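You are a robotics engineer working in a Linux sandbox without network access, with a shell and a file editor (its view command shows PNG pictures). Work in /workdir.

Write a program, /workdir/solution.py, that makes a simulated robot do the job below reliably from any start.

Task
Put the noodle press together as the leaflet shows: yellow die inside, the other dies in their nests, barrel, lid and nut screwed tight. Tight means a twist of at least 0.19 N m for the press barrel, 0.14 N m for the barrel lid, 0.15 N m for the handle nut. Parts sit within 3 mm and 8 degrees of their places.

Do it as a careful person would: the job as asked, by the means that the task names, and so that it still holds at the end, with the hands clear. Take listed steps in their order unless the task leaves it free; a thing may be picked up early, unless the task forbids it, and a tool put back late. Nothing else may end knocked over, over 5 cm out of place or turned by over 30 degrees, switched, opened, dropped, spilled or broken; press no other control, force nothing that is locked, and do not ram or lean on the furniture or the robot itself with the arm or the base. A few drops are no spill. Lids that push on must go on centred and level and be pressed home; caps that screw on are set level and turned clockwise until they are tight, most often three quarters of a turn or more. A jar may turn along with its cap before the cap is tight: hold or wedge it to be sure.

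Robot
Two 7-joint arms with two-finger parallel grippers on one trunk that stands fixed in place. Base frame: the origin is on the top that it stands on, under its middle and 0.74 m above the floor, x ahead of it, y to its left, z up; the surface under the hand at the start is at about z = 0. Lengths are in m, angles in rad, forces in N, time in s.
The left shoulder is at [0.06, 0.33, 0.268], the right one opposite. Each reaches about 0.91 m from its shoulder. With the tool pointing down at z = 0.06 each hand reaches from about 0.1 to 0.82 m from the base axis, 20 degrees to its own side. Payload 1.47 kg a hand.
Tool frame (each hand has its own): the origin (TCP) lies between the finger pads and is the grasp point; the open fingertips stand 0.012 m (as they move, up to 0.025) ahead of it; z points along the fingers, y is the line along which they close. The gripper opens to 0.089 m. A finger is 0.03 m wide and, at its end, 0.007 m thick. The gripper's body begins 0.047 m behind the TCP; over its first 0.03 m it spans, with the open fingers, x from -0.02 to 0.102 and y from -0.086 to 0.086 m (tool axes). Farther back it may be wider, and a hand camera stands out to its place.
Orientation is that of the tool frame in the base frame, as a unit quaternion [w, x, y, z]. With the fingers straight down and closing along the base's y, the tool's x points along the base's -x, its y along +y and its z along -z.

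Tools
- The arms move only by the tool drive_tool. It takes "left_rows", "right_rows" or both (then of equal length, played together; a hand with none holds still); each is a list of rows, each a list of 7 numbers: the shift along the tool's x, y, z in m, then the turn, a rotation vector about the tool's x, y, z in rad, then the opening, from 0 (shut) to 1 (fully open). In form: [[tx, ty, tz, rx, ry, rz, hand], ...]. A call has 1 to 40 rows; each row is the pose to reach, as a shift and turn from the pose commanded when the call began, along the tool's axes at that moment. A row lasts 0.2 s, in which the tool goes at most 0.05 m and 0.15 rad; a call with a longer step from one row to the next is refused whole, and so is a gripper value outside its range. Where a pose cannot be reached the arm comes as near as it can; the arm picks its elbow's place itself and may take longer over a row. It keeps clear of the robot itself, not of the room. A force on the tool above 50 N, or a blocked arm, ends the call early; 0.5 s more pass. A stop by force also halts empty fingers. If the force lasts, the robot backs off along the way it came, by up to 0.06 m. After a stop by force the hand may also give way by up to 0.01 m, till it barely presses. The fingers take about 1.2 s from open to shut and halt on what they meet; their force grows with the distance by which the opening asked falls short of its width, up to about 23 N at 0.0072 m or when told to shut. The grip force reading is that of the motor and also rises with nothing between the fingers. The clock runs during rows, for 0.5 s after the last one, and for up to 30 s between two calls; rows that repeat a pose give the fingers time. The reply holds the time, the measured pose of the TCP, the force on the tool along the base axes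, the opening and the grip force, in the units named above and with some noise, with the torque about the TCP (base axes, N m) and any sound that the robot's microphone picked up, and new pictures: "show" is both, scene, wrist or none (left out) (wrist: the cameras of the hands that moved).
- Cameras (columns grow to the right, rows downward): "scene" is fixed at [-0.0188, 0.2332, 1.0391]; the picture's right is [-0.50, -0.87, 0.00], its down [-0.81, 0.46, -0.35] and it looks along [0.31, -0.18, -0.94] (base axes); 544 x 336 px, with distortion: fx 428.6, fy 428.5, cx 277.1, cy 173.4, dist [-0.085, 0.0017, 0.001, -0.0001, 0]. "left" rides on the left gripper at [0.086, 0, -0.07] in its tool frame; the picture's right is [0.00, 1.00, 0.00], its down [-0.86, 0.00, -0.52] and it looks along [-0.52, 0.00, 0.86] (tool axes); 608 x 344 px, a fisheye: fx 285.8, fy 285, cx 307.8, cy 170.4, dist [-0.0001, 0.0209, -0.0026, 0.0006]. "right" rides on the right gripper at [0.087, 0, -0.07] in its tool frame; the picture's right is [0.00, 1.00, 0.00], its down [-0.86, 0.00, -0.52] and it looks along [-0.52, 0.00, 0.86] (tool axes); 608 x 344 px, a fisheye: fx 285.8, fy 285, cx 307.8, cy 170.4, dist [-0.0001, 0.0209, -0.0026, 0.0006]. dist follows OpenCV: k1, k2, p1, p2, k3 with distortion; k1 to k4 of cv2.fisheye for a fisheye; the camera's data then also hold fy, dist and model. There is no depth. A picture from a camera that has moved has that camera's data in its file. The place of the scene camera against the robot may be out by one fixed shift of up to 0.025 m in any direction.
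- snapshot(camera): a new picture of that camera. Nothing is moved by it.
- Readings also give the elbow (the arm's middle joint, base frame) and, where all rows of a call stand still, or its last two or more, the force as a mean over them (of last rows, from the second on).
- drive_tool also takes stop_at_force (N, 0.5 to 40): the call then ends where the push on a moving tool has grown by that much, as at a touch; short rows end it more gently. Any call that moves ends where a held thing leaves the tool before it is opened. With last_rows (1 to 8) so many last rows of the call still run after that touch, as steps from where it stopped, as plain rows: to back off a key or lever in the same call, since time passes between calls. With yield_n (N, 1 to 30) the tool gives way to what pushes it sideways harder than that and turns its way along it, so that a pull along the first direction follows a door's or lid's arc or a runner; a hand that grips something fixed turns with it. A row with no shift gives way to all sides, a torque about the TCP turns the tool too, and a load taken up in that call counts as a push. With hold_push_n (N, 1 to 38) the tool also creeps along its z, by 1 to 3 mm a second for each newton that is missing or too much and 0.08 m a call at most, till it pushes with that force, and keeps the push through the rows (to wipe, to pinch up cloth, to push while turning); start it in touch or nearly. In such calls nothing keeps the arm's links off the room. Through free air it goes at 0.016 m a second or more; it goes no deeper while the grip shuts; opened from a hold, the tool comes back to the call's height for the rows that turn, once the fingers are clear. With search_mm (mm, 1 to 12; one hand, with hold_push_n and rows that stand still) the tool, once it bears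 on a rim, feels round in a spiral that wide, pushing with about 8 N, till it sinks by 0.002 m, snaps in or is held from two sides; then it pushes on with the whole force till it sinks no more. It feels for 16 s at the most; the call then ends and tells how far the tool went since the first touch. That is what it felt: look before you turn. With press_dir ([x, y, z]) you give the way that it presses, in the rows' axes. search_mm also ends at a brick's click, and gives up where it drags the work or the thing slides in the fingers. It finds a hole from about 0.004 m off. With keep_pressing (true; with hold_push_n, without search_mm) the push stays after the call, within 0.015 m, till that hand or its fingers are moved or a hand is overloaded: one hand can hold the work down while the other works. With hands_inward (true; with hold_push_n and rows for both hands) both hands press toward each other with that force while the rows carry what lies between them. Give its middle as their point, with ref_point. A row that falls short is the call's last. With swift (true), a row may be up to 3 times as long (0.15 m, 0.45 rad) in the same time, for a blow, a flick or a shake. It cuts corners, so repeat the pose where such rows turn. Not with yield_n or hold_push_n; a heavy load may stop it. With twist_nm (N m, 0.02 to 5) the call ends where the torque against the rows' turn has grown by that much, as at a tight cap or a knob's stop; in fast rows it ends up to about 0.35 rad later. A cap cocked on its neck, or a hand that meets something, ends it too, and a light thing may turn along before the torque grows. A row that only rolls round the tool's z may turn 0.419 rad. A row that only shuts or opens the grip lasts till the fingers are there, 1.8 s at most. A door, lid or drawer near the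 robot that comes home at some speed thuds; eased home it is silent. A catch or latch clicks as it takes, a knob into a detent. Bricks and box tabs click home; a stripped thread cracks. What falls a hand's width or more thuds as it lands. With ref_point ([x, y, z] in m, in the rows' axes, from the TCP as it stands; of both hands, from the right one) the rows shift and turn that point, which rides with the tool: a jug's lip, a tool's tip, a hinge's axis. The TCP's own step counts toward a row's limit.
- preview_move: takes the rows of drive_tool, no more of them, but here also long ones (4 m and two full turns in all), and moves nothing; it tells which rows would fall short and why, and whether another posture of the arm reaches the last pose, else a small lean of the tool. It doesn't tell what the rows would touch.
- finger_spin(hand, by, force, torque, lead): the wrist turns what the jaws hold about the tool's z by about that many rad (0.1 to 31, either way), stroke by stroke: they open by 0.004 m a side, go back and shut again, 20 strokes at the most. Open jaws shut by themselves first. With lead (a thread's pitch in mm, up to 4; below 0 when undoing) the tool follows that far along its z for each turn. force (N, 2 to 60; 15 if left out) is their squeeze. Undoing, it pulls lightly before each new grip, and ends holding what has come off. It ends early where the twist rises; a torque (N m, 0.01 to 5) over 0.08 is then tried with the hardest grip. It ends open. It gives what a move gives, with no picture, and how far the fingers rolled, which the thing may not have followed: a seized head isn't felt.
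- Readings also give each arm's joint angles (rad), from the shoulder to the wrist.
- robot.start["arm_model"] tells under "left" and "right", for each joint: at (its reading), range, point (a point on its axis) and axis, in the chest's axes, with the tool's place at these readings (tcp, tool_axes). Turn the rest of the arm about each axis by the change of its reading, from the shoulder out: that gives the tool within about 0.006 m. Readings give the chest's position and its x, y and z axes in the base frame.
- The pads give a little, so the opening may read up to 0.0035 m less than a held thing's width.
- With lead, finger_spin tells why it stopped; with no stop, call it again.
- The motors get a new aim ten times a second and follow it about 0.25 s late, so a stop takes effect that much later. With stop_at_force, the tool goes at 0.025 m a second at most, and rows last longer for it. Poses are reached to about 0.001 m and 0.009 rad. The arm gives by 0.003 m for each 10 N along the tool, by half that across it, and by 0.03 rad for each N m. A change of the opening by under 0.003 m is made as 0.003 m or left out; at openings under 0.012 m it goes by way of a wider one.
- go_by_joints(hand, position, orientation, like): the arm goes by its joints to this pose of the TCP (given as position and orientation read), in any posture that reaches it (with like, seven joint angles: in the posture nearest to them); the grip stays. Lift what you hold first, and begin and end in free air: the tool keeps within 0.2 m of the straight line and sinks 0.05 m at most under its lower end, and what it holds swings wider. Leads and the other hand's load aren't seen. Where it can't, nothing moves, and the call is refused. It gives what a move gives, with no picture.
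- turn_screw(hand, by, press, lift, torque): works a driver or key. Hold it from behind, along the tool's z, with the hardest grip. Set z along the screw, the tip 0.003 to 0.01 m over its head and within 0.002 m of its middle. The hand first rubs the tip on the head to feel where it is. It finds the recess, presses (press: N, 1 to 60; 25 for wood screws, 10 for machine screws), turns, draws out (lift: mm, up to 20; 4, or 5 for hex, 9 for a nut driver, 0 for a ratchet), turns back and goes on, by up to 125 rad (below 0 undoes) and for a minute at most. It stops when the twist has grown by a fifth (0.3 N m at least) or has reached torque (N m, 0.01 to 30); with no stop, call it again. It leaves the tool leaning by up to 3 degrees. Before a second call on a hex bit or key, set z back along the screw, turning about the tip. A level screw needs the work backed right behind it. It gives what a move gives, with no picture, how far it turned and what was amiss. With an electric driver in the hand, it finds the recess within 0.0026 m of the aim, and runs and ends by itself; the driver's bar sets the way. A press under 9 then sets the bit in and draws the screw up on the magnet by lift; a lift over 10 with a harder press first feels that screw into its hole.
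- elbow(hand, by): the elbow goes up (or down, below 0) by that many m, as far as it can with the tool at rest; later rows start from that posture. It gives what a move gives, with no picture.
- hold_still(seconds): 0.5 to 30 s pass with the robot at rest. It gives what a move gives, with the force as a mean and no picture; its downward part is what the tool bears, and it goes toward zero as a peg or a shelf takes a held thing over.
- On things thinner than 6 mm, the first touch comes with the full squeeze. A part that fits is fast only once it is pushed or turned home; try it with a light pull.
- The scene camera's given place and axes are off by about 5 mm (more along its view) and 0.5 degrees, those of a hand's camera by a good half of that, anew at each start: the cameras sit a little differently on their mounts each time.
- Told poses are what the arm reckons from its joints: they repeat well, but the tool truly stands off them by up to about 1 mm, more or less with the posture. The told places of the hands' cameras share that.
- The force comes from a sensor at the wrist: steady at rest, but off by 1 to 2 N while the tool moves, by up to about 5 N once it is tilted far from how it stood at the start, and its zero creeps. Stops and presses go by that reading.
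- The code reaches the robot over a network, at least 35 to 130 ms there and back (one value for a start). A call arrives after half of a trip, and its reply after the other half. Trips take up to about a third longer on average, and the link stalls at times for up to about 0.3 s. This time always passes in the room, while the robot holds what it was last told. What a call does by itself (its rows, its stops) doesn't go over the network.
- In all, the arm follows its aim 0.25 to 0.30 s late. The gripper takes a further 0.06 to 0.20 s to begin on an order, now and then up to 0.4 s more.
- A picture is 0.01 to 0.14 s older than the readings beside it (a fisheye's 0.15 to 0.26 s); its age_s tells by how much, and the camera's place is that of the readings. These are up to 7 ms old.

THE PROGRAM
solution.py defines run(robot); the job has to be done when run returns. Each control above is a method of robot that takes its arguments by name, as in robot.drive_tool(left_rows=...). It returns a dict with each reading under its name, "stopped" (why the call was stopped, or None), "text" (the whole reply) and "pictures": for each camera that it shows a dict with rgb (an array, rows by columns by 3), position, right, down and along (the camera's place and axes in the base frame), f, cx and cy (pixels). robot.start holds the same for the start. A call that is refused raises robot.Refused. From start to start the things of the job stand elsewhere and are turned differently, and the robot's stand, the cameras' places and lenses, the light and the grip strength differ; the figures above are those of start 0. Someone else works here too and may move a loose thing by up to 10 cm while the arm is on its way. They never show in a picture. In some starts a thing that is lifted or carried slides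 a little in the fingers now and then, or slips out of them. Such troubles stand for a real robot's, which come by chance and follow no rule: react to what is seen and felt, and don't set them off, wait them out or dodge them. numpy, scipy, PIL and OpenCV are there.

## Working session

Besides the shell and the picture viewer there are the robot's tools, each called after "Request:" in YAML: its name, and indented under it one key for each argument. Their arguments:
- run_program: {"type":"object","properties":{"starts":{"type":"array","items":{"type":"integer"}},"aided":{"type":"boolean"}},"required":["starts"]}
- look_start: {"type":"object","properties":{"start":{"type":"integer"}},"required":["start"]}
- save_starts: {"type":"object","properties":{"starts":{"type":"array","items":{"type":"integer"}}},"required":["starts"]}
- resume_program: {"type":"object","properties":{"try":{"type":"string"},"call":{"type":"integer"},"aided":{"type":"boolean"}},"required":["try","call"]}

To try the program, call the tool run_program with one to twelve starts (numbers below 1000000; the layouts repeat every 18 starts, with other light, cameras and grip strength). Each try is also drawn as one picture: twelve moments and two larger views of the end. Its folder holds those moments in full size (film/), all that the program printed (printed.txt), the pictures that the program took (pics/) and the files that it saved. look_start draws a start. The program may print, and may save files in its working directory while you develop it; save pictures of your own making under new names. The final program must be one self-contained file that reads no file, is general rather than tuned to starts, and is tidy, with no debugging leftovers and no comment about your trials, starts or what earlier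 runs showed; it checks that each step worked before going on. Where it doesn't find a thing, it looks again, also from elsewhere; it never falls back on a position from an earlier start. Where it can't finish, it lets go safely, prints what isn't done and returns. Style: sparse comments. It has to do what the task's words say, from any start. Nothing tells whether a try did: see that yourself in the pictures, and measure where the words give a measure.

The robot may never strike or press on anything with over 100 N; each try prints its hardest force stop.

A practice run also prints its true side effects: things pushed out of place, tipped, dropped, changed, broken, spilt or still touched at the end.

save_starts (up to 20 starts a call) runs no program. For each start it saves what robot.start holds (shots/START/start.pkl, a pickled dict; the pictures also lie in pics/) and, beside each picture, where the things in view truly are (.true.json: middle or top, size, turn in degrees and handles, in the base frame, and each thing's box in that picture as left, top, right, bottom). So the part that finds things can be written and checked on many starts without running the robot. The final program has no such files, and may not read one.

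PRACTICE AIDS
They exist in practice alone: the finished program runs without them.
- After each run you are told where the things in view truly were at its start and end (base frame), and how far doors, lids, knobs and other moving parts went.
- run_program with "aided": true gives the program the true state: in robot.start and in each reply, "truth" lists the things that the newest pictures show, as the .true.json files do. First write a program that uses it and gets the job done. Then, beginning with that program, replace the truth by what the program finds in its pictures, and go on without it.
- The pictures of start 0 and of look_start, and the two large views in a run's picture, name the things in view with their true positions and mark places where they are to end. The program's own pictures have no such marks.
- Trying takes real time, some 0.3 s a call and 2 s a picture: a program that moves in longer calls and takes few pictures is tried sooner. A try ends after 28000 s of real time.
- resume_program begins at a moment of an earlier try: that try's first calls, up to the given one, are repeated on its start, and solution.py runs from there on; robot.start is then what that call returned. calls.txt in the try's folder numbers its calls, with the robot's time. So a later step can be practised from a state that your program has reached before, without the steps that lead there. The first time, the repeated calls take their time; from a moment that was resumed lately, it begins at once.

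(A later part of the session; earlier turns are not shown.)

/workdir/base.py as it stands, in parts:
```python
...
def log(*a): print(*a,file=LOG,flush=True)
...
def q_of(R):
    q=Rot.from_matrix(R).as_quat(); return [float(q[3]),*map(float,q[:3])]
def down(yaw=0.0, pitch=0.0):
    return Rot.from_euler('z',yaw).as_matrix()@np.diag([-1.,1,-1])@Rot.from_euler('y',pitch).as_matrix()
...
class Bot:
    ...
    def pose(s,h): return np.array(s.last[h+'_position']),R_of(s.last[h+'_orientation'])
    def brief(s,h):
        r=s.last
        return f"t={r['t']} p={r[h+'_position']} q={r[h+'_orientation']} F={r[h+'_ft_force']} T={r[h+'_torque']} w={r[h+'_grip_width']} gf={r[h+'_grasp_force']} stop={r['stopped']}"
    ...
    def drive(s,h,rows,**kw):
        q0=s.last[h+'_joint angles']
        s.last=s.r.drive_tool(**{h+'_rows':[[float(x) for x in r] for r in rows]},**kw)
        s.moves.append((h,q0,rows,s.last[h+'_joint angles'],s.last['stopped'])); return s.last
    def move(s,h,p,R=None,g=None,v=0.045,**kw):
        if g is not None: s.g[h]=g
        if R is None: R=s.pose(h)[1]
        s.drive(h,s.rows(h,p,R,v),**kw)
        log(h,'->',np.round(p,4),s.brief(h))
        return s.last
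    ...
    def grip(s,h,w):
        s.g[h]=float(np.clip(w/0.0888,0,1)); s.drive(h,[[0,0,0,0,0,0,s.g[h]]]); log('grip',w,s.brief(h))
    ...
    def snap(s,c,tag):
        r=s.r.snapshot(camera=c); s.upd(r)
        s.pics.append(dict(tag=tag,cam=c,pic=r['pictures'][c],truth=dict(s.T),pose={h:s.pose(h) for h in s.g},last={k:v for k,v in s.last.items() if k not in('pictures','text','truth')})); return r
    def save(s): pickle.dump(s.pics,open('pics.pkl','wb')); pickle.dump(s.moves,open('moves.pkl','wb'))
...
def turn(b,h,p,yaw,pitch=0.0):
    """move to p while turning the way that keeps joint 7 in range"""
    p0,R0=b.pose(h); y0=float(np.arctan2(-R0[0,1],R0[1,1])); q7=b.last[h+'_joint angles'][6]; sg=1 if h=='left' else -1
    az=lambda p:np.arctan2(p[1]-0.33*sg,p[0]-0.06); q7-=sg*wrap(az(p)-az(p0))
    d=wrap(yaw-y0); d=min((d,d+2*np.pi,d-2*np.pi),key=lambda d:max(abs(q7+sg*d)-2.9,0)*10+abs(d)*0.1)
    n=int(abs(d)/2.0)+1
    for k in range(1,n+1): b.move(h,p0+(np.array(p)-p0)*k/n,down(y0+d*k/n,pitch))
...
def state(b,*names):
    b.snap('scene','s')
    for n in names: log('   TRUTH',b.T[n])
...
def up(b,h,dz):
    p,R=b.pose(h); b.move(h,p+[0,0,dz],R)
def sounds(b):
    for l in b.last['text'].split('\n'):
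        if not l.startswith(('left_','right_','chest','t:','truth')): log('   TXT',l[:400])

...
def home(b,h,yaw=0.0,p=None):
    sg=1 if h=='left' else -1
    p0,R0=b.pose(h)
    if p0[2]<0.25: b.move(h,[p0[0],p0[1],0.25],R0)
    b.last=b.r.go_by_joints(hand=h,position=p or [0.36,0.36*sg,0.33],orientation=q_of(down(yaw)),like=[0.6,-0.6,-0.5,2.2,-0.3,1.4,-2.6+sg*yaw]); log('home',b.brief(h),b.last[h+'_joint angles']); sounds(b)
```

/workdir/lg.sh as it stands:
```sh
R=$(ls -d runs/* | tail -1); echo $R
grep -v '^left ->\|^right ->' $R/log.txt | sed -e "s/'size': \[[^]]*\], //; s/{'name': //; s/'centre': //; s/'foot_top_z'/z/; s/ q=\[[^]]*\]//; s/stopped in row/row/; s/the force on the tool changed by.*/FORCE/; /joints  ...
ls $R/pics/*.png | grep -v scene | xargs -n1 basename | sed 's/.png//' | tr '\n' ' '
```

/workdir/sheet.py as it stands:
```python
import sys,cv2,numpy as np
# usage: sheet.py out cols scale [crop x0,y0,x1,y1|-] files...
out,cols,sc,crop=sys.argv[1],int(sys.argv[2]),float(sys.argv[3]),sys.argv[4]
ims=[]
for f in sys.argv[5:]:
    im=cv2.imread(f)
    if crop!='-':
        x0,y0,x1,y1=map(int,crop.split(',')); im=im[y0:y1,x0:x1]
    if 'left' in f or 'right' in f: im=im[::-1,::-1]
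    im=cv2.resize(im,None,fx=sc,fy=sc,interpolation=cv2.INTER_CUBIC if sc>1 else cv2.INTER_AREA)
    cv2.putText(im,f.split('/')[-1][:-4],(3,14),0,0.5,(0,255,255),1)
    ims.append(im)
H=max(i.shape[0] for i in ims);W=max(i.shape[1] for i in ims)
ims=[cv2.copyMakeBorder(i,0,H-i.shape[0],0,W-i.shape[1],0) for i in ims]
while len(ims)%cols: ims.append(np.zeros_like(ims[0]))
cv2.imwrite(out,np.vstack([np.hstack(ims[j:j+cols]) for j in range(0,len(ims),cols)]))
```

```bash
cd /workdir
cat > exp.py <<'E'
def run(robot):
    r=robot.hold_still(seconds=0.5); r['truth']=robot.start['truth']; robot.start=r; b=Bot(robot)
    L='left'; Rr='right'; b.g[Rr]=0.018/0.0888; state(b,'press handle','handle nut','press plunger')
    log(b.brief(Rr),b.last['right_joint angles'])
    for i in range(9):
        q7=b.last['right_joint angles'][6]
        d=2.9-q7; n=int(d/0.3)+1
        g=b.g[Rr]
        b.drive(Rr,[[0,0,0,0,0,0,g]]*4,hold_push_n=[10,20,30][min(i,2)],keep_pressing=True); log('push',b.brief(Rr))
        b.drive(Rr,[[0,0,0,0,0,d*k/n,g] for k in range(1,n+1)],hold_push_n=[10,20,30][min(i,2)],twist_nm=0.2); log('turn',round(d,2),b.brief(Rr),b.last['right_joint angles'][6]); sounds(b)
        st=b.last['stopped']
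        state(b,'handle nut','press handle')
        if st: break
        b.grip(Rr,0.036)
        p,R=b.pose(Rr)
        d=-2.9-b.last['right_joint angles'][6]; n=int(-d/0.4)+1
        b.drive(Rr,[[0,0,-0.002,0,0,d*k/n,b.g[Rr]] for k in range(1,n+1)])
        b.grip(Rr,0.018)
    b.grip(Rr,0.05); up(b,Rr,0.06)
    state(b,'handle nut','press handle','press plunger')
    b.save()
E
cat base.py explib.py exp.py > solution.py
```

```text
(no output)
```

Request:
resume_program:
  try: "011_start13"
  call: 276
  aided: true

```text
start 13: the program crashed; ended at 510 s after 7 calls; force stops 0; side effects: none; picture: runs/013_start13/film.png
truly, at the start (base frame, m): press stand middle [0.41, 0.03, 0.04], turned -71.0 degrees; thin noodle die middle [0.243, 0.147, 0.005], turned 163.0 degrees; flat noodle die middle [0.322, 0.266, 0.005], turned 147.0 degrees; thick noodle die middle [0.236, 0.349, 0.005], turned 43.0 degrees; wide noodle die middle [0.426, 0.21, 0.005], turned 107.0 degrees; die holder middle [0.257, 0.552, 0.015], turned 130.0 degrees; barrel gasket middle [0.448, 0.438, 0.017], turned -113.0 degrees; press plunger middle [0.559, -0.301, 0.066], turned 123.0 degrees; buffer ring middle [0.245, -0.046, 0.006], turned 55.0 degrees; press handle middle [0.437, -0.397, 0.008], turned -97.0 degrees; press barrel middle [0.464, -0.149, 0.028], turned 14.0 degrees; barrel lid middle [0.221, -0.142, 0.009], turned -41.0 degrees; handle nut middle [0.244, -0.234, 0.009], turned -81.0 degrees; leaflet middle [0.658, 0.039, 0.133], turned -91.0 degrees; wooden rest middle [0.448, 0.438, 0.007], turned -113.0 degrees
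truly, at the end (base frame, m): press stand middle [0.41, 0.03, 0.04], turned -71.0 degrees; flat noodle die middle [0.322, 0.266, 0.005], turned 147.0 degrees; thick noodle die middle [0.236, 0.349, 0.005], turned 43.0 degrees; wide noodle die middle [0.426, 0.21, 0.005], turned 107.0 degrees; die holder middle [0.445, 0.043, 0.079], turned 111.0 degrees; press plunger middle [0.445, 0.043, 0.147], turned 113.0 degrees; buffer ring middle [0.445, 0.043, 0.177], turned 18.0 degrees; press handle middle [0.445, 0.043, 0.195], turned -73.0 degrees; press barrel middle [0.445, 0.043, 0.126], turned 11.0 degrees; barrel lid middle [0.445, 0.043, 0.162], turned 157.0 degrees; handle nut middle [0.445, 0.043, 0.217], turned -44.0 degrees; leaflet middle [0.658, 0.039, 0.133], turned -91.0 degrees; wooden rest middle [0.448, 0.438, 0.007], turned -113.0 degrees
Traceback (most recent call last):
  File "solution.py", line 120, in run
    b.drive(Rr,[[0,0,-0.002,0,0,d*k/n,b.g[Rr]] for k in range(1,n+1)])
    ~~~~~~~^^^^^^^^^^^^^^^^^^^^^^^^^^^^^^^^^^^^^^^^^^^^^^^^^^^^^^^^^^^
  File "solution.py", line 29, in drive
    s.last=s.r.drive_tool(**{h+'_rows':[[float(x) for x in r] for r in rows]},**kw)
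           ~~~~~~~~~~~~~~^^^^^^^^^^^^^^^^^^^^^^^^^^^^^^^^^^^^^^^^^^^^^^^^^^^^^^^^^^
Refused: row 1 steps farther than a row can; nothing moved
```

```bash
cd /workdir && bash lg.sh 220 | grep -v '^grip'
```

```text
runs/013_start13
   TRUTH 'press handle', [0.444, 0.043, 0.195], 'yaw': -71.0, 'tilt': 0, z: [0.187, 0.203]}
   TRUTH 'handle nut', [0.444, 0.043, 0.217], 'yaw': -116.0, 'tilt': 0, z: [0.209, 0.226]}
   TRUTH 'press plunger', [0.444, 0.043, 0.147], 'yaw': 115.0, 'tilt': 0, z: [0.081, 0.214]}
t=502.1 p=[0.4451, 0.0427, 0.2381] F=[-0.2, 0.1, 0.1] T=[-0.07, -0.04, 0.02] w=0.0256 gf=27.5 stop=None [1.014, 0.218, -0.272, 1.749, 0.066, 1.18, -2.112]
push t=503.6 p=[0.4455, 0.0431, 0.2378] F=[-1.3, -2.9, 9.9] T=[-0.18, 0.06, 0.03] w=0.0256 gf=26.8 stop=None
turn 5.01 t=507.7 p=[0.4455, 0.0437, 0.2366] F=[-1.1, -2.0, 10.0] T=[-0.08, -0.02, 0.03] w=0.0256 gf=26.5 stop=None 2.833
   TRUTH 'handle nut', [0.445, 0.044, 0.216], 'yaw': -44.0, 'tilt': 0, z: [0.208, 0.225]}
   TRUTH 'press handle', [0.445, 0.044, 0.195], 'yaw': -73.0, 'tilt': 0, z: [0.187, 0.203]}
317_right 
```

```bash
cd /workdir && sed -i 's/b.drive(Rr,\[\[0,0,-0.002,0,0,d\*k\/n/b.drive(Rr,[[0,0,0,0,0,d*k\/n/; s/\[10,20,30\]\[min(i,2)\]/[10,10,10,10,20,30][min(i,5)]/g' exp.py && cat base.py explib.py exp.py > solution.py
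```

```text
(no output)
```

Request:
resume_program:
  try: "011_start13"
  call: 276
  aided: true

```text
start 13: the program ran to its end; ended at 563 s after 32 calls; force stops 0; side effects: none; picture: runs/014_start13/film.png
truly, at the start (base frame, m): press stand middle [0.41, 0.03, 0.04], turned -71.0 degrees; thin noodle die middle [0.243, 0.147, 0.005], turned 163.0 degrees; flat noodle die middle [0.322, 0.266, 0.005], turned 147.0 degrees; thick noodle die middle [0.236, 0.349, 0.005], turned 43.0 degrees; wide noodle die middle [0.426, 0.21, 0.005], turned 107.0 degrees; die holder middle [0.257, 0.552, 0.015], turned 130.0 degrees; barrel gasket middle [0.448, 0.438, 0.017], turned -113.0 degrees; press plunger middle [0.559, -0.301, 0.066], turned 123.0 degrees; buffer ring middle [0.245, -0.046, 0.006], turned 55.0 degrees; press handle middle [0.437, -0.397, 0.008], turned -97.0 degrees; press barrel middle [0.464, -0.149, 0.028], turned 14.0 degrees; barrel lid middle [0.221, -0.142, 0.009], turned -41.0 degrees; handle nut middle [0.244, -0.234, 0.009], turned -81.0 degrees; leaflet middle [0.658, 0.039, 0.133], turned -91.0 degrees; wooden rest middle [0.448, 0.438, 0.007], turned -113.0 degrees
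truly, at the end (base frame, m): press stand middle [0.41, 0.03, 0.04], turned -71.0 degrees; flat noodle die middle [0.322, 0.266, 0.005], turned 147.0 degrees; thick noodle die middle [0.236, 0.349, 0.005], turned 43.0 degrees; wide noodle die middle [0.426, 0.21, 0.005], turned 107.0 degrees; die holder middle [0.445, 0.043, 0.079], turned 110.0 degrees; press plunger middle [0.445, 0.044, 0.147], turned -25.0 degrees; buffer ring middle [0.445, 0.044, 0.177], turned 17.0 degrees; press handle middle [0.445, 0.044, 0.195], turned 149.0 degrees; press barrel middle [0.445, 0.043, 0.126], turned 10.0 degrees; barrel lid middle [0.445, 0.043, 0.162], turned 157.0 degrees; handle nut middle [0.445, 0.044, 0.216], turned 148.0 degrees; leaflet middle [0.658, 0.039, 0.133], turned -91.0 degrees; wooden rest middle [0.448, 0.438, 0.007], turned -113.0 degrees
```

```bash
cd /workdir && bash lg.sh 220 | grep -v '^grip'
```

```text
runs/014_start13
   TRUTH 'press handle', [0.444, 0.043, 0.195], 'yaw': -71.0, 'tilt': 0, z: [0.187, 0.203]}
   TRUTH 'handle nut', [0.444, 0.043, 0.217], 'yaw': -116.0, 'tilt': 0, z: [0.209, 0.226]}
   TRUTH 'press plunger', [0.444, 0.043, 0.147], 'yaw': 115.0, 'tilt': 0, z: [0.081, 0.214]}
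t=502.1 p=[0.4451, 0.0427, 0.2381] F=[0.0, 0.2, -0.2] T=[-0.09, -0.01, 0.02] w=0.0256 gf=27.5 stop=None [1.014, 0.218, -0.272, 1.749, 0.066, 1.18, -2.112]
push t=503.6 p=[0.4455, 0.0431, 0.2378] F=[-1.2, -2.6, 10.1] T=[-0.23, 0.07, 0.03] w=0.0256 gf=26.8 stop=None
turn 5.01 t=507.7 p=[0.4456, 0.0436, 0.2365] F=[-1.4, -2.2, 10.2] T=[-0.09, -0.07, 0.02] w=0.0256 gf=26.4 stop=None 2.834
   TRUTH 'handle nut', [0.445, 0.044, 0.216], 'yaw': -45.0, 'tilt': 0, z: [0.208, 0.225]}
   TRUTH 'press handle', [0.445, 0.044, 0.195], 'yaw': -72.0, 'tilt': 0, z: [0.187, 0.203]}
push t=516.4 p=[0.4455, 0.0431, 0.2296] F=[-3.2, -2.9, 11.1] T=[-0.22, 0.08, 0.02] w=0.0248 gf=27.0 stop=None
turn 5.7 t=521.3 p=[0.4459, 0.0433, 0.2283] F=[-2.8, -2.6, 10.0] T=[-0.26, -0.02, 0.02] w=0.0248 gf=27.0 stop=None 2.829
   TRUTH 'handle nut', [0.446, 0.044, 0.216], 'yaw': -13.0, 'tilt': 0, z: [0.207, 0.224]}
   TRUTH 'press handle', [0.446, 0.044, 0.195], 'yaw': -75.0, 'tilt': 0, z: [0.187, 0.203]}
push t=529.6 p=[0.4463, 0.0435, 0.228] F=[-1.7, -2.2, 10.8] T=[-0.14, -0.03, 0.01] w=0.0256 gf=27.0 stop=None
turn 5.7 t=535.0 p=[0.4458, 0.0438, 0.228] F=[-2.6, -1.8, 11.3] T=[-0.19, 0.14, 0.05] w=0.0256 gf=27.4 stop=None 2.826
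   TRUTH 'handle nut', [0.445, 0.044, 0.216], 'yaw': -37.0, 'tilt': 0, z: [0.207, 0.224]}
   TRUTH 'press handle', [0.445, 0.044, 0.195], 'yaw': -76.0, 'tilt': 0, z: [0.187, 0.203]}
push t=543.8 p=[0.4454, 0.0435, 0.22] F=[-3.0, -2.4, 11.2] T=[-0.07, 0.0, 0.01] w=0.0256 gf=26.8 stop=None
turn 5.71 t=550.0 p=[0.4451, 0.0434, 0.2195] F=[-1.3, -2.6, 9.5] T=[-0.07, 0.01, 0.07] w=0.0256 gf=27.5 stop=None 2.826
   TRUTH 'handle nut', [0.445, 0.045, 0.216], 'yaw': -94.0, 'tilt': 1, z: [0.207, 0.224]}
   TRUTH 'press handle', [0.445, 0.045, 0.195], 'yaw': -118.0, 'tilt': 1, z: [0.186, 0.204]}
push t=558.6 p=[0.4468, 0.0441, 0.2092] F=[-2.7, -3.2, 15.8] T=[-0.11, -0.09, 0.01] w=0.024 gf=25.7 stop=None
turn 5.7 t=560.4 p=[0.4464, 0.043, 0.2084] F=[-1.1, -0.8, 0.4] T=[-0.1, -0.01, 0.01] w=0.024 gf=26.1 stop=row 5 (right hand): the torque grew by the amount asked; the commanded pose is now the measured one -1.765
   TXT row 5 (right hand): the torque grew by the amount asked; the commanded pose is now the measured one
   TRUTH 'handle nut', [0.446, 0.044, 0.216], 'yaw': 149.0, 'tilt': 0, z: [0.207, 0.224]}
   TRUTH 'press handle', [0.446, 0.044, 0.195], 'yaw': 149.0, 'tilt': 1, z: [0.186, 0.204]}
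   TRUTH 'handle nut', [0.445, 0.044, 0.216], 'yaw': 148.0, 'tilt': 0, z: [0.207, 0.224]}
   TRUTH 'press handle', [0.445, 0.044, 0.195], 'yaw': 149.0, 'tilt': 0, z: [0.187, 0.203]}
   TRUTH 'press plunger', [0.445, 0.044, 0.147], 'yaw': -25.0, 'tilt': 0, z: [0.081, 0.214]}
317_right 
```

```bash
cd /workdir
cat > layouts.py <<'E'
import json,glob,numpy as np,cv2
def truth(s):
    T={}
    for f in glob.glob(f'shots/{s}/pics/*.true.json'):
        d=json.load(open(f)); d=d['things'] if isinstance(d,dict) and 'things' in d else d
        for t in d: T[t['name']]=t
    return T
if __name__=='__main__':
    ims=[]
    col={'thin':(0,220,255),'flat':(0,200,0),'thick':(0,130,255),'wide':(255,80,0)}
    for s in range(18):
        T=truth(s); S=260; im=np.full((int(1.05*S),int(1.45*S),3),255,np.uint8)
        P=lambda x,y:(int((0.725-y)*S),int((0.85-x)*S))
        for b in((0.06,0.33),(0.06,-0.33)): cv2.circle(im,P(*b),int(0.063*S),(150,150,150),-1)
        cv2.circle(im,P(0,0),int(0.045*S),(60,60,60),-1)
        for n,t in T.items():
            x,y=t['centre'][:2]; a=np.radians(t['yaw']); u=np.array([np.cos(a),np.sin(a)]); v=np.array([-u[1],u[0]]); c=np.array([x,y])
            def box(l,w,k,th=1): cv2.polylines(im,[np.array([P(*(c+i*l/2*u+j*w/2*v)) for i,j in((1,1),(1,-1),(-1,-1),(-1,1))])],True,k,th)
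            if n=='leaflet': box(0.42,0.19,(0,0,0))
            elif n=='press stand': box(0.204,0.17,(0,0,200),2); cv2.circle(im,P(*(c+0.037*v)),int(0.04*S),(90,90,90),1)
            elif n=='press handle': box(0.12,0.024,(30,90,150),2)
            elif n=='press barrel': box(0.08,0.054,(90,90,90),2)
            elif n=='wooden rest': box(0.07,0.07,(30,90,150))
            else:
                r=t['size'][1]/2 if n!='die holder' else 0.03
                cv2.circle(im,P(x,y),int(min(r,0.03)*S),col.get(n.split()[0],(0,0,0)),2)
                if n.split()[0] not in col: cv2.putText(im,n.split()[1][0],P(x,y-0.03),0,0.4,(200,0,200),1)
        cv2.putText(im,f'{s} ({len(T)})',(3,14),0,0.5,(0,0,0),1); cv2.rectangle(im,(0,0),im.shape[1::-1],0,1); ims.append(im)
    ims+= [np.zeros_like(im)]*2
    cv2.imwrite('tmp/a.png',np.vstack([np.hstack(ims[j:j+4]) for j in range(0,20,4)]))
E
python layouts.py; python -c "
from layouts import *
print(truth(0)['leaflet']); print(truth(0)['press stand'])"
```

```text
{'name': 'leaflet', 'centre': [0.538, 0.001, 0.133], 'size': [0.42, 0.193, 0.265], 'yaw': -93.0, 'tilt': 0, 'foot_top_z': [0.0, 0.265], 'box': [9, 134, 256, 338]}
{'name': 'press stand', 'centre': [0.276, 0.064, 0.04], 'size': [0.204, 0.17, 0.079], 'yaw': -133.0, 'tilt': 0, 'foot_top_z': [0.0, 0.079], 'box': [72, -45, 233, 132]}
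```

View /workdir/tmp/a.png

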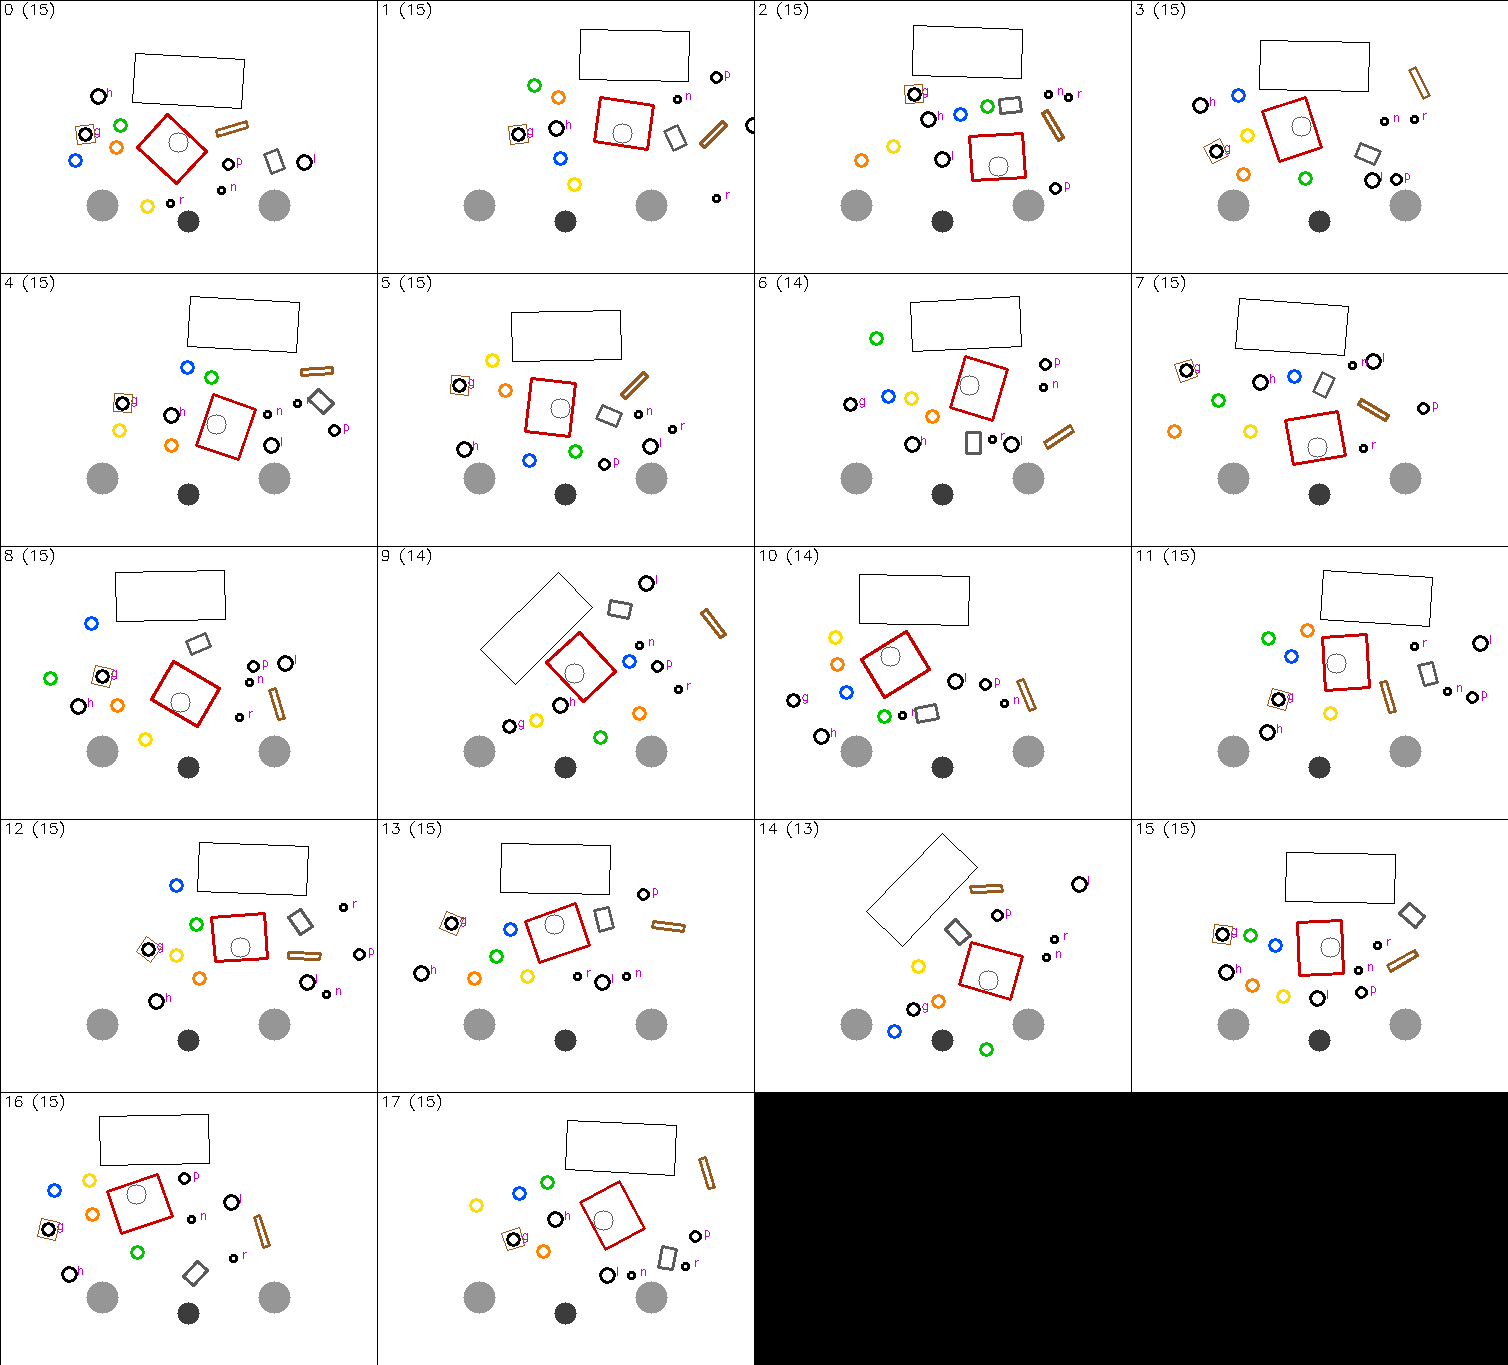

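```bash
cd /workdir && python - <<'E'
import pickle,cv2,numpy as np
ims=[]
for s in range(18):
    d=pickle.load(open(f'shots/{s}/start.pkl','rb'))
    im=d['pictures']['scene']['rgb'][...,::-1].copy()
    im=(255*(im/255.)**0.7).astype(np.uint8)
    im=cv2.resize(im,(400,250),interpolation=cv2.INTER_AREA); cv2.putText(im,str(s),(3,16),0,0.6,(0,255,255),2); ims.append(im)
ims+=[ims[0]*0]*2
cv2.imwrite('tmp/a.png',np.vstack([np.hstack(ims[j:j+4]) for j in range(0,20,4)]))
d=pickle.load(open(f'shots/0/start.pkl','rb')); print(d.keys()); print(d['arm_model']['right']); print(d['text'][:1500])
for s in range(18):
    d=pickle.load(open(f'shots/{s}/start.pkl','rb')); print(s,d['left_position'],d['right_position'],np.round(d['pictures']['scene']['position'],2),d['chest position'],d['chest axes'][2])
E
```

```text
dict_keys(['stopped', 'text', 't', 'left_position', 'left_orientation', 'left_ft_force', 'left_torque', 'left_grip_width', 'left_grasp_force', 'left_joint angles', 'left_elbow', 'right_position', 'right_orientation', 'right_ft_force', 'right_torque', 'right_grip_width', 'right_grasp_force', 'right_joint angles', 'right_elbow', 'chest position', 'chest axes', 'pictures', 'arm_model'])
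{'at': [0.11589, 0.14731, 0.49096, 1.76348, -0.07383, 1.24878, -2.51659], 'range': [[-3.05433, 3.05433], [-2.02458, 2.05949], [-3.05433, 3.05433], [-0.05236, 3.15905], [-3.05433, 3.05433], [-1.65806, 3.10669], [-3.05433, 3.05433]], 'point': [[0.06, -0.33, 0.0], [0.06, -0.33, 0.0], [0.1027, -0.325, 0.2899], [0.1454, -0.2951, 0.2831], [0.4319, -0.0952, 0.248], [0.4319, -0.0952, 0.248], [0.4935, -0.0507, 0.151]], 'axis': [[0.0, 0.0, 1.0], [-0.1156, 0.9933, 0.0], [0.1458, 0.017, 0.9892], [-0.5653, 0.822, 0.0692], [0.769, 0.5555, -0.3164], [-0.5858, 0.8105, -0.0008], [0.0005, -0.0006, -1.0]], 'slides': [False, False, False, False, False, False, False], 'tcp': [0.4936, -0.0508, 0.0012], 'tool_axes': [[-1.0, -0.0008, -0.0005], [-0.0008, 1.0, -0.0006], [0.0005, -0.0006, -1.0]]}
t: 0.0
left_position: [0.3287, 0.3261, 0.3652]
left_orientation: [0.0, 0.0, 1.0, -0.002]
left_ft_force: [0.0, 0.0, 0.0]
left_torque: [0.0, 0.0, 0.0]
left_grip_width: 0.0888
left_grasp_force: 0.0
left_joint angles: [1.019, -0.918, -0.55, 2.213, -0.433, 1.747, -2.562]
left_elbow: [-0.0241, 0.519, 0.482]
right_position: [0.4937, -0.0507, 0.2692]
right_orientation: [0.0, 0.0, 1.0, 0.0]
right_ft_force: [0.0, 0.0, 0.0]
right_torque: [0.0, 0.0, 0.0]
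right_grip_width: 0.0888
right_grasp_force: 0.0
right_joint angles: [0.115, 0.147, 0.49, 1.763, -0.073, 1.248, -2.517]
right_elbow: [0.1449, -0.295, 0.5508]
chest position: [0.0, 0.0001, 0.2679]
chest axes: [[1.0, 0.0, 0.0], [0.0, 1.0, 0.0], [0.0, 0.0, 1.0]]
0 [0.3287, 0.3261, 0.3652] [0.4937, -0.0507, 0.2692] [-0.02  0.23  1.04] [0.0, 0.0001, 0.2679] [0.0, 0.0, 1.0]
1 [0.4631, -0.0062, 0.3548] [0.3904, -0.5299, 0.3192] [ 0.02 -0.04  1.06] [0.0, 0.0001, 0.268] [0.0, 0.0, 1.0]
2 [0.3896, 0.044, 0.3137] [0.4321, -0.5032, 0.3091] [0.11 0.13 1.07] [0.0001, -0.0, 0.2681] [0.0, 0.0, 1.0]
3 [0.3939, 0.2418, 0.3231] [0.4362, -0.1535, 0.282] [-0.09 -0.    1.08] [-0.0001, 0.0001, 0.268] [0.0, 0.0, 1.0]
4 [0.463, 0.0058, 0.2936] [0.4034, -0.3799, 0.2922] [0.05 0.07 1.05] [0.0002, -0.0, 0.268] [0.0, 0.0, 1.0]
5 [0.4191, 0.1948, 0.2801] [0.3705, -0.1269, 0.3038] [0.08 0.86 0.32] [0.0001, 0.0001, 0.2682] [0.0, 0.0, 1.0]
6 [0.4626, 0.0009, 0.261] [0.3614, -0.2901, 0.3217] [ 0.09 -0.16  1.11] [-0.0001, -0.0001, 0.2681] [0.0, 0.0, 1.0]
7 [0.3368, 0.3171, 0.3493] [0.4628, -0.0143, 0.2873] [0.01 0.14 1.14] [0.0001, 0.0001, 0.268] [0.0, 0.0, 1.0]
8 [0.4456, 0.2414, 0.2881] [0.4293, -0.1728, 0.2979] [ 0.05 -0.76  0.57] [0.0002, 0.0001, 0.268] [0.0, 0.0, 1.0]
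9 [0.4624, -0.0228, 0.3471] [0.4484, -0.458, 0.2962] [-0.45  0.14  0.7 ] [-0.0, -0.0, 0.2681] [0.0, 0.0, 1.0]
10 [0.3572, 0.294, 0.35] [0.4619, -0.0227, 0.3385] [ 0.06 -0.06  1.1 ] [0.0, -0.0001, 0.2681] [0.0, 0.0, 1.0]
11 [0.5329, -0.0024, 0.268] [0.3915, -0.4016, 0.3053] [-0.05 -0.19  1.45] [-0.0001, -0.0001, 0.2681] [0.0, 0.0, 1.0]
12 [0.4535, -0.0912, 0.2668] [0.0679, -0.7304, 0.26] [ 0.09 -0.49  1.08] [0.0, 0.0, 0.268] [0.0, 0.0, 1.0]
13 [0.4255, 0.1824, 0.3115] [0.4425, -0.1358, 0.2762] [-0.02 -0.85  0.4 ] [0.0001, -0.0001, 0.268] [0.0, 0.0, 1.0]
14 [0.4632, -0.0156, 0.2985] [0.4348, -0.4065, 0.2892] [-0.06 -0.34  1.43] [-0.0001, 0.0001, 0.268] [0.0, 0.0, 1.0]
15 [0.3613, 0.1523, 0.3457] [0.4299, -0.1714, 0.2641] [-0.11 -0.11  1.39] [-0.0, 0.0, 0.2678] [0.0, 0.0, 1.0]
16 [0.4334, 0.4057, 0.3234] [0.3912, 0.0311, 0.2777] [ 0.09 -0.69  0.54] [0.0, -0.0, 0.268] [0.0, 0.0, 1.0]
17 [0.4625, 0.0227, 0.3291] [0.479, -0.4177, 0.2594] [0.01 0.11 1.09] [0.0001, -0.0, 0.268] [0.0, 0.0, 1.0]
```

View /workdir/tmp/a.png

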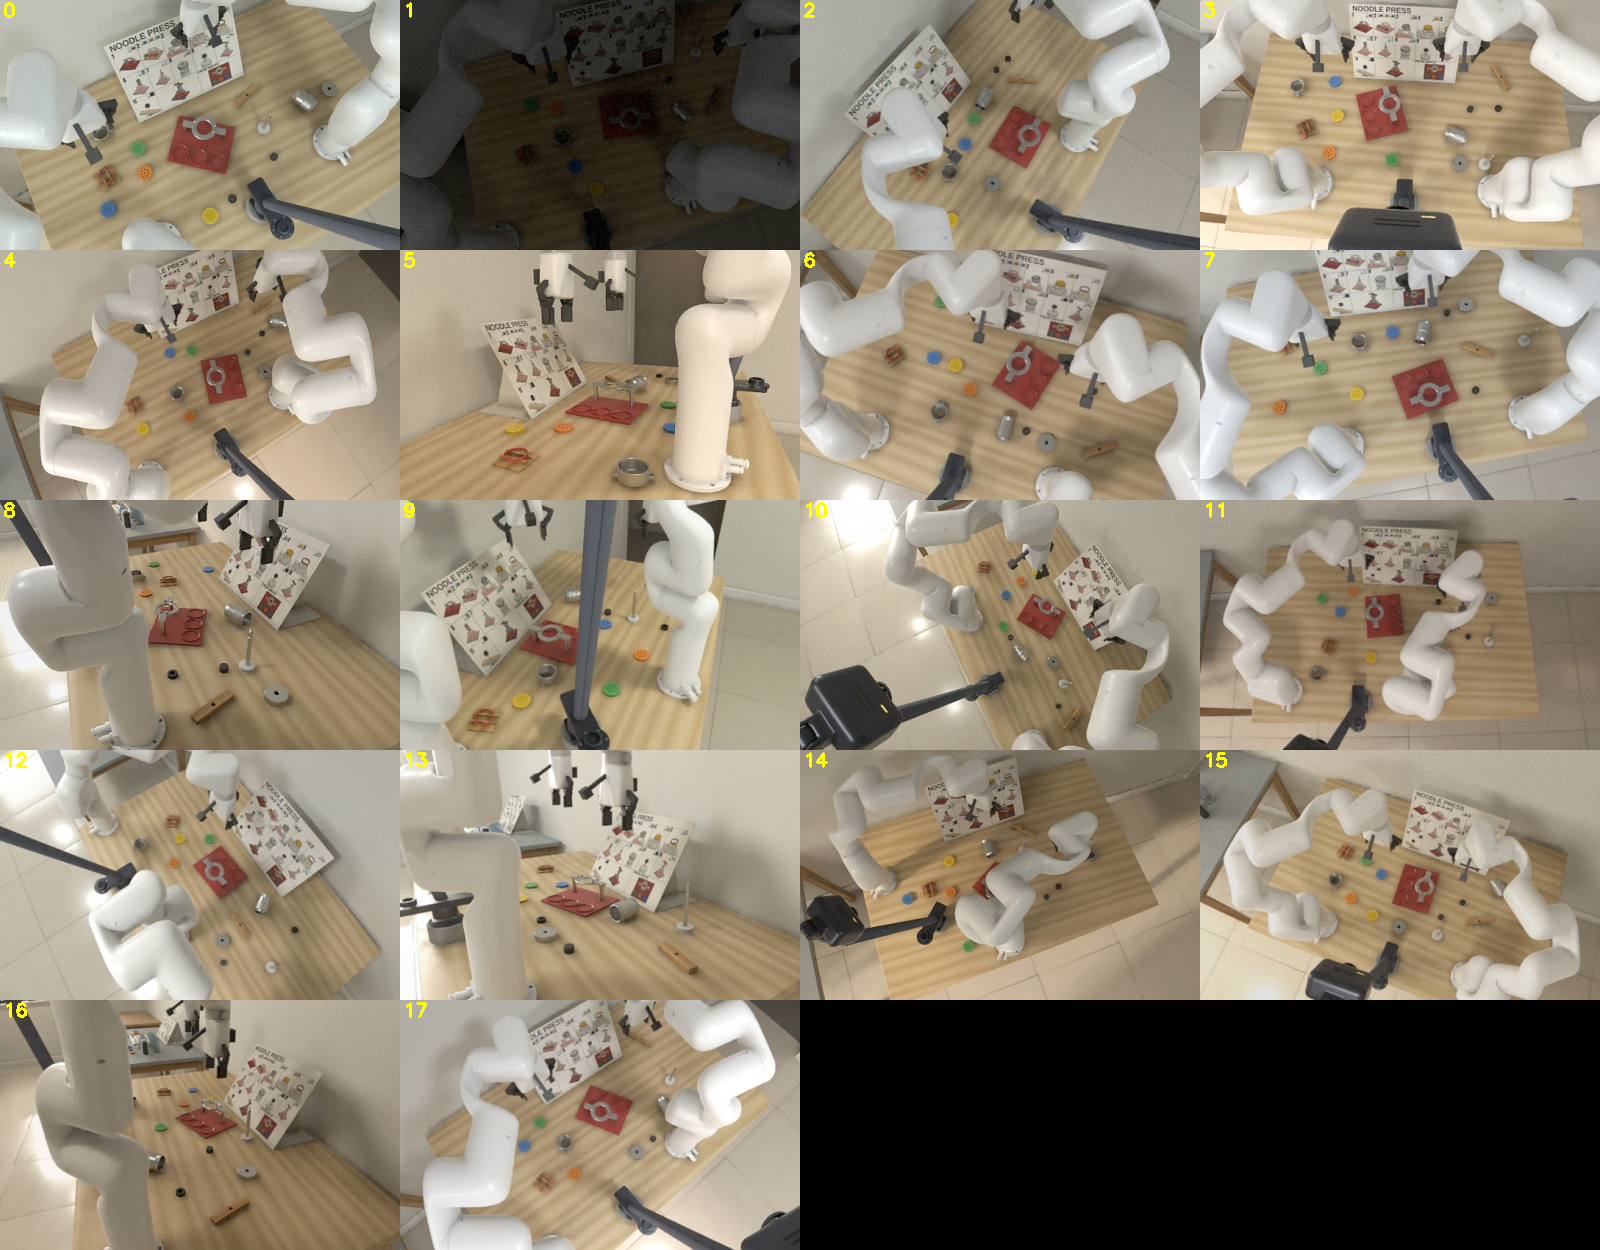

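```bash
cd /workdir && cat > exp.py <<'E'
def aim(b,h,cam,target,up,tag):
    cam=np.array(cam,float); al=np.array(target)-cam; al/=np.linalg.norm(al)
    y=np.cross(al,up); y/=np.linalg.norm(y); y=-y; d=np.cross(al,y)
    Rc=np.stack([y,d,al],1); M=np.array([[0,1,0],[-0.8565,0,-0.516],[-0.516,0,0.8565]]).T
    R=Rc@M.T; p=cam-R@np.array([0.086,0,-0.07])
    try: b.last=b.r.go_by_joints(hand=h,position=[float(v) for v in p],orientation=q_of(R))
    except Exception as e: log('refused',tag,e); return
    b.last=b.r.hold_still(seconds=0.5); b.snap(h,tag); log(tag,b.brief(h))
def run(robot):
    b=Bot(robot); L='left'; Rr='right'
    up(b,L,0.06); up(b,Rr,0.08)
    b.move(L,[0.36,0.36,0.37],down(0))
    for i,(yaw,w) in enumerate([(np.pi/2*-1,0.0888),(-np.pi/2,0.05),(-np.pi/2,0.0),(0,0.05)]):
        b.g[Rr]=w/0.0888
        turn(b,Rr,[0.36,-0.12,0.36],yaw); b.grip(Rr,w)
        if i==0: aim(b,L,[0.36,0.22,0.42],[0.36,-0.12,0.42],[0,0,1.],'hand')
        else: b.snap(L,'hand')
    turn(b,Rr,[0.36,-0.12,0.36],-np.pi); b.snap(L,'hand'); b.snap('scene','s')
    turn(b,Rr,[0.36,-0.40,0.36],0)
    aim(b,L,[0.33,0.10,0.40],[0,0,0.15],[0,0,1.],'mast')
    aim(b,L,[0.16,0.0,0.42],[0.03,0,0.0],[0,0,1.],'mast')
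    home(b,L)
    aim(b,Rr,[0.20,-0.22,0.36],[0,0,0.15],[0,0,1.],'mast')
    aim(b,Rr,[0.0,-0.22,0.42],[0,0,0.2],[0,0,1.],'mast')
    b.save()
E
cat base.py explib.py exp.py > solution.py
```

```text
(no output)
```

Request:
run_program:
  starts: [13]
  aided: true

```text
start 13: the program ran to its end; ended at 55 s after 36 calls; force stops 0; side effects: none; picture: runs/015_start13/film.png
truly, at the start (base frame, m): press stand middle [0.41, 0.03, 0.04], turned -71.0 degrees; thin noodle die middle [0.243, 0.147, 0.005], turned 163.0 degrees; flat noodle die middle [0.322, 0.266, 0.005], turned 147.0 degrees; thick noodle die middle [0.236, 0.349, 0.005], turned 43.0 degrees; wide noodle die middle [0.426, 0.21, 0.005], turned 107.0 degrees; die holder middle [0.257, 0.552, 0.015], turned 130.0 degrees; barrel gasket middle [0.448, 0.438, 0.017], turned -113.0 degrees; press plunger middle [0.559, -0.301, 0.066], turned 123.0 degrees; buffer ring middle [0.245, -0.046, 0.006], turned 55.0 degrees; press handle middle [0.437, -0.397, 0.008], turned -97.0 degrees; press barrel middle [0.464, -0.149, 0.028], turned 14.0 degrees; barrel lid middle [0.221, -0.142, 0.009], turned -41.0 degrees; handle nut middle [0.244, -0.234, 0.009], turned -81.0 degrees; leaflet middle [0.658, 0.039, 0.133], turned -91.0 degrees; wooden rest middle [0.448, 0.438, 0.007], turned -113.0 degrees
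truly, at the end (base frame, m): press stand middle [0.41, 0.03, 0.04], turned -71.0 degrees; thin noodle die middle [0.243, 0.147, 0.005], turned 163.0 degrees; flat noodle die middle [0.322, 0.266, 0.005], turned 147.0 degrees; thick noodle die middle [0.236, 0.349, 0.005], turned 43.0 degrees; wide noodle die middle [0.426, 0.21, 0.005], turned 107.0 degrees; die holder middle [0.257, 0.552, 0.015], turned 130.0 degrees; barrel gasket middle [0.448, 0.438, 0.017], turned -113.0 degrees; press plunger middle [0.559, -0.301, 0.066], turned 123.0 degrees; buffer ring middle [0.245, -0.046, 0.006], turned 55.0 degrees; press handle middle [0.437, -0.397, 0.008], turned -97.0 degrees; press barrel middle [0.464, -0.149, 0.028], turned 14.0 degrees; barrel lid middle [0.221, -0.142, 0.009], turned -41.0 degrees; handle nut middle [0.244, -0.234, 0.009], turned -81.0 degrees; wooden rest middle [0.448, 0.438, 0.007], turned -113.0 degrees
```

```bash
cd /workdir && bash lg.sh 220 | grep -v '^grip'; R=$(ls -d runs/* | tail -1); python sheet.py tmp/a.png 3 0.9 - $(ls $R/pics/*.png | grep -v 000_)
```

```text
runs/015_start13
hand t=14.9 p=[0.3605, 0.1161, 0.4578] F=[0.4, -0.3, 0.4] T=[0.06, -0.08, -0.06] w=0.0888 gf=0.0 stop=None
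mast t=40.0 p=[0.228, 0.0692, 0.3692] F=[0.0, 0.5, -0.3] T=[-0.03, -0.03, 0.01] w=0.0888 gf=0.1 stop=None
mast t=42.4 p=[0.0933, -0.0002, 0.3315] F=[0.0, 0.4, 0.3] T=[-0.06, 0.04, 0.0] w=0.0888 gf=0.1 stop=None
home t=47.8 p=[0.3599, 0.3602, 0.3299] F=[0.2, 0.0, -0.2] T=[0.01, 0.03, 0.01] w=0.0888 gf=0.0 stop=None [0.784, -0.787, -0.586, 2.269, -0.398, 1.566, -2.794]
mast t=51.2 p=[0.1277, -0.1408, 0.3307] F=[-0.1, 1.4, -0.2] T=[-0.19, 0.0, 0.05] w=0.05 gf=0.0 stop=None
mast t=54.6 p=[0.0002, -0.1195, 0.3725] F=[0.2, 0.6, -0.5] T=[-0.06, 0.03, 0.0] w=0.05 gf=0.0 stop=None
000_left 000_right 010_left 013_left 017_left 021_left 025_left 032_left 036_left 041_right 045_right 
```

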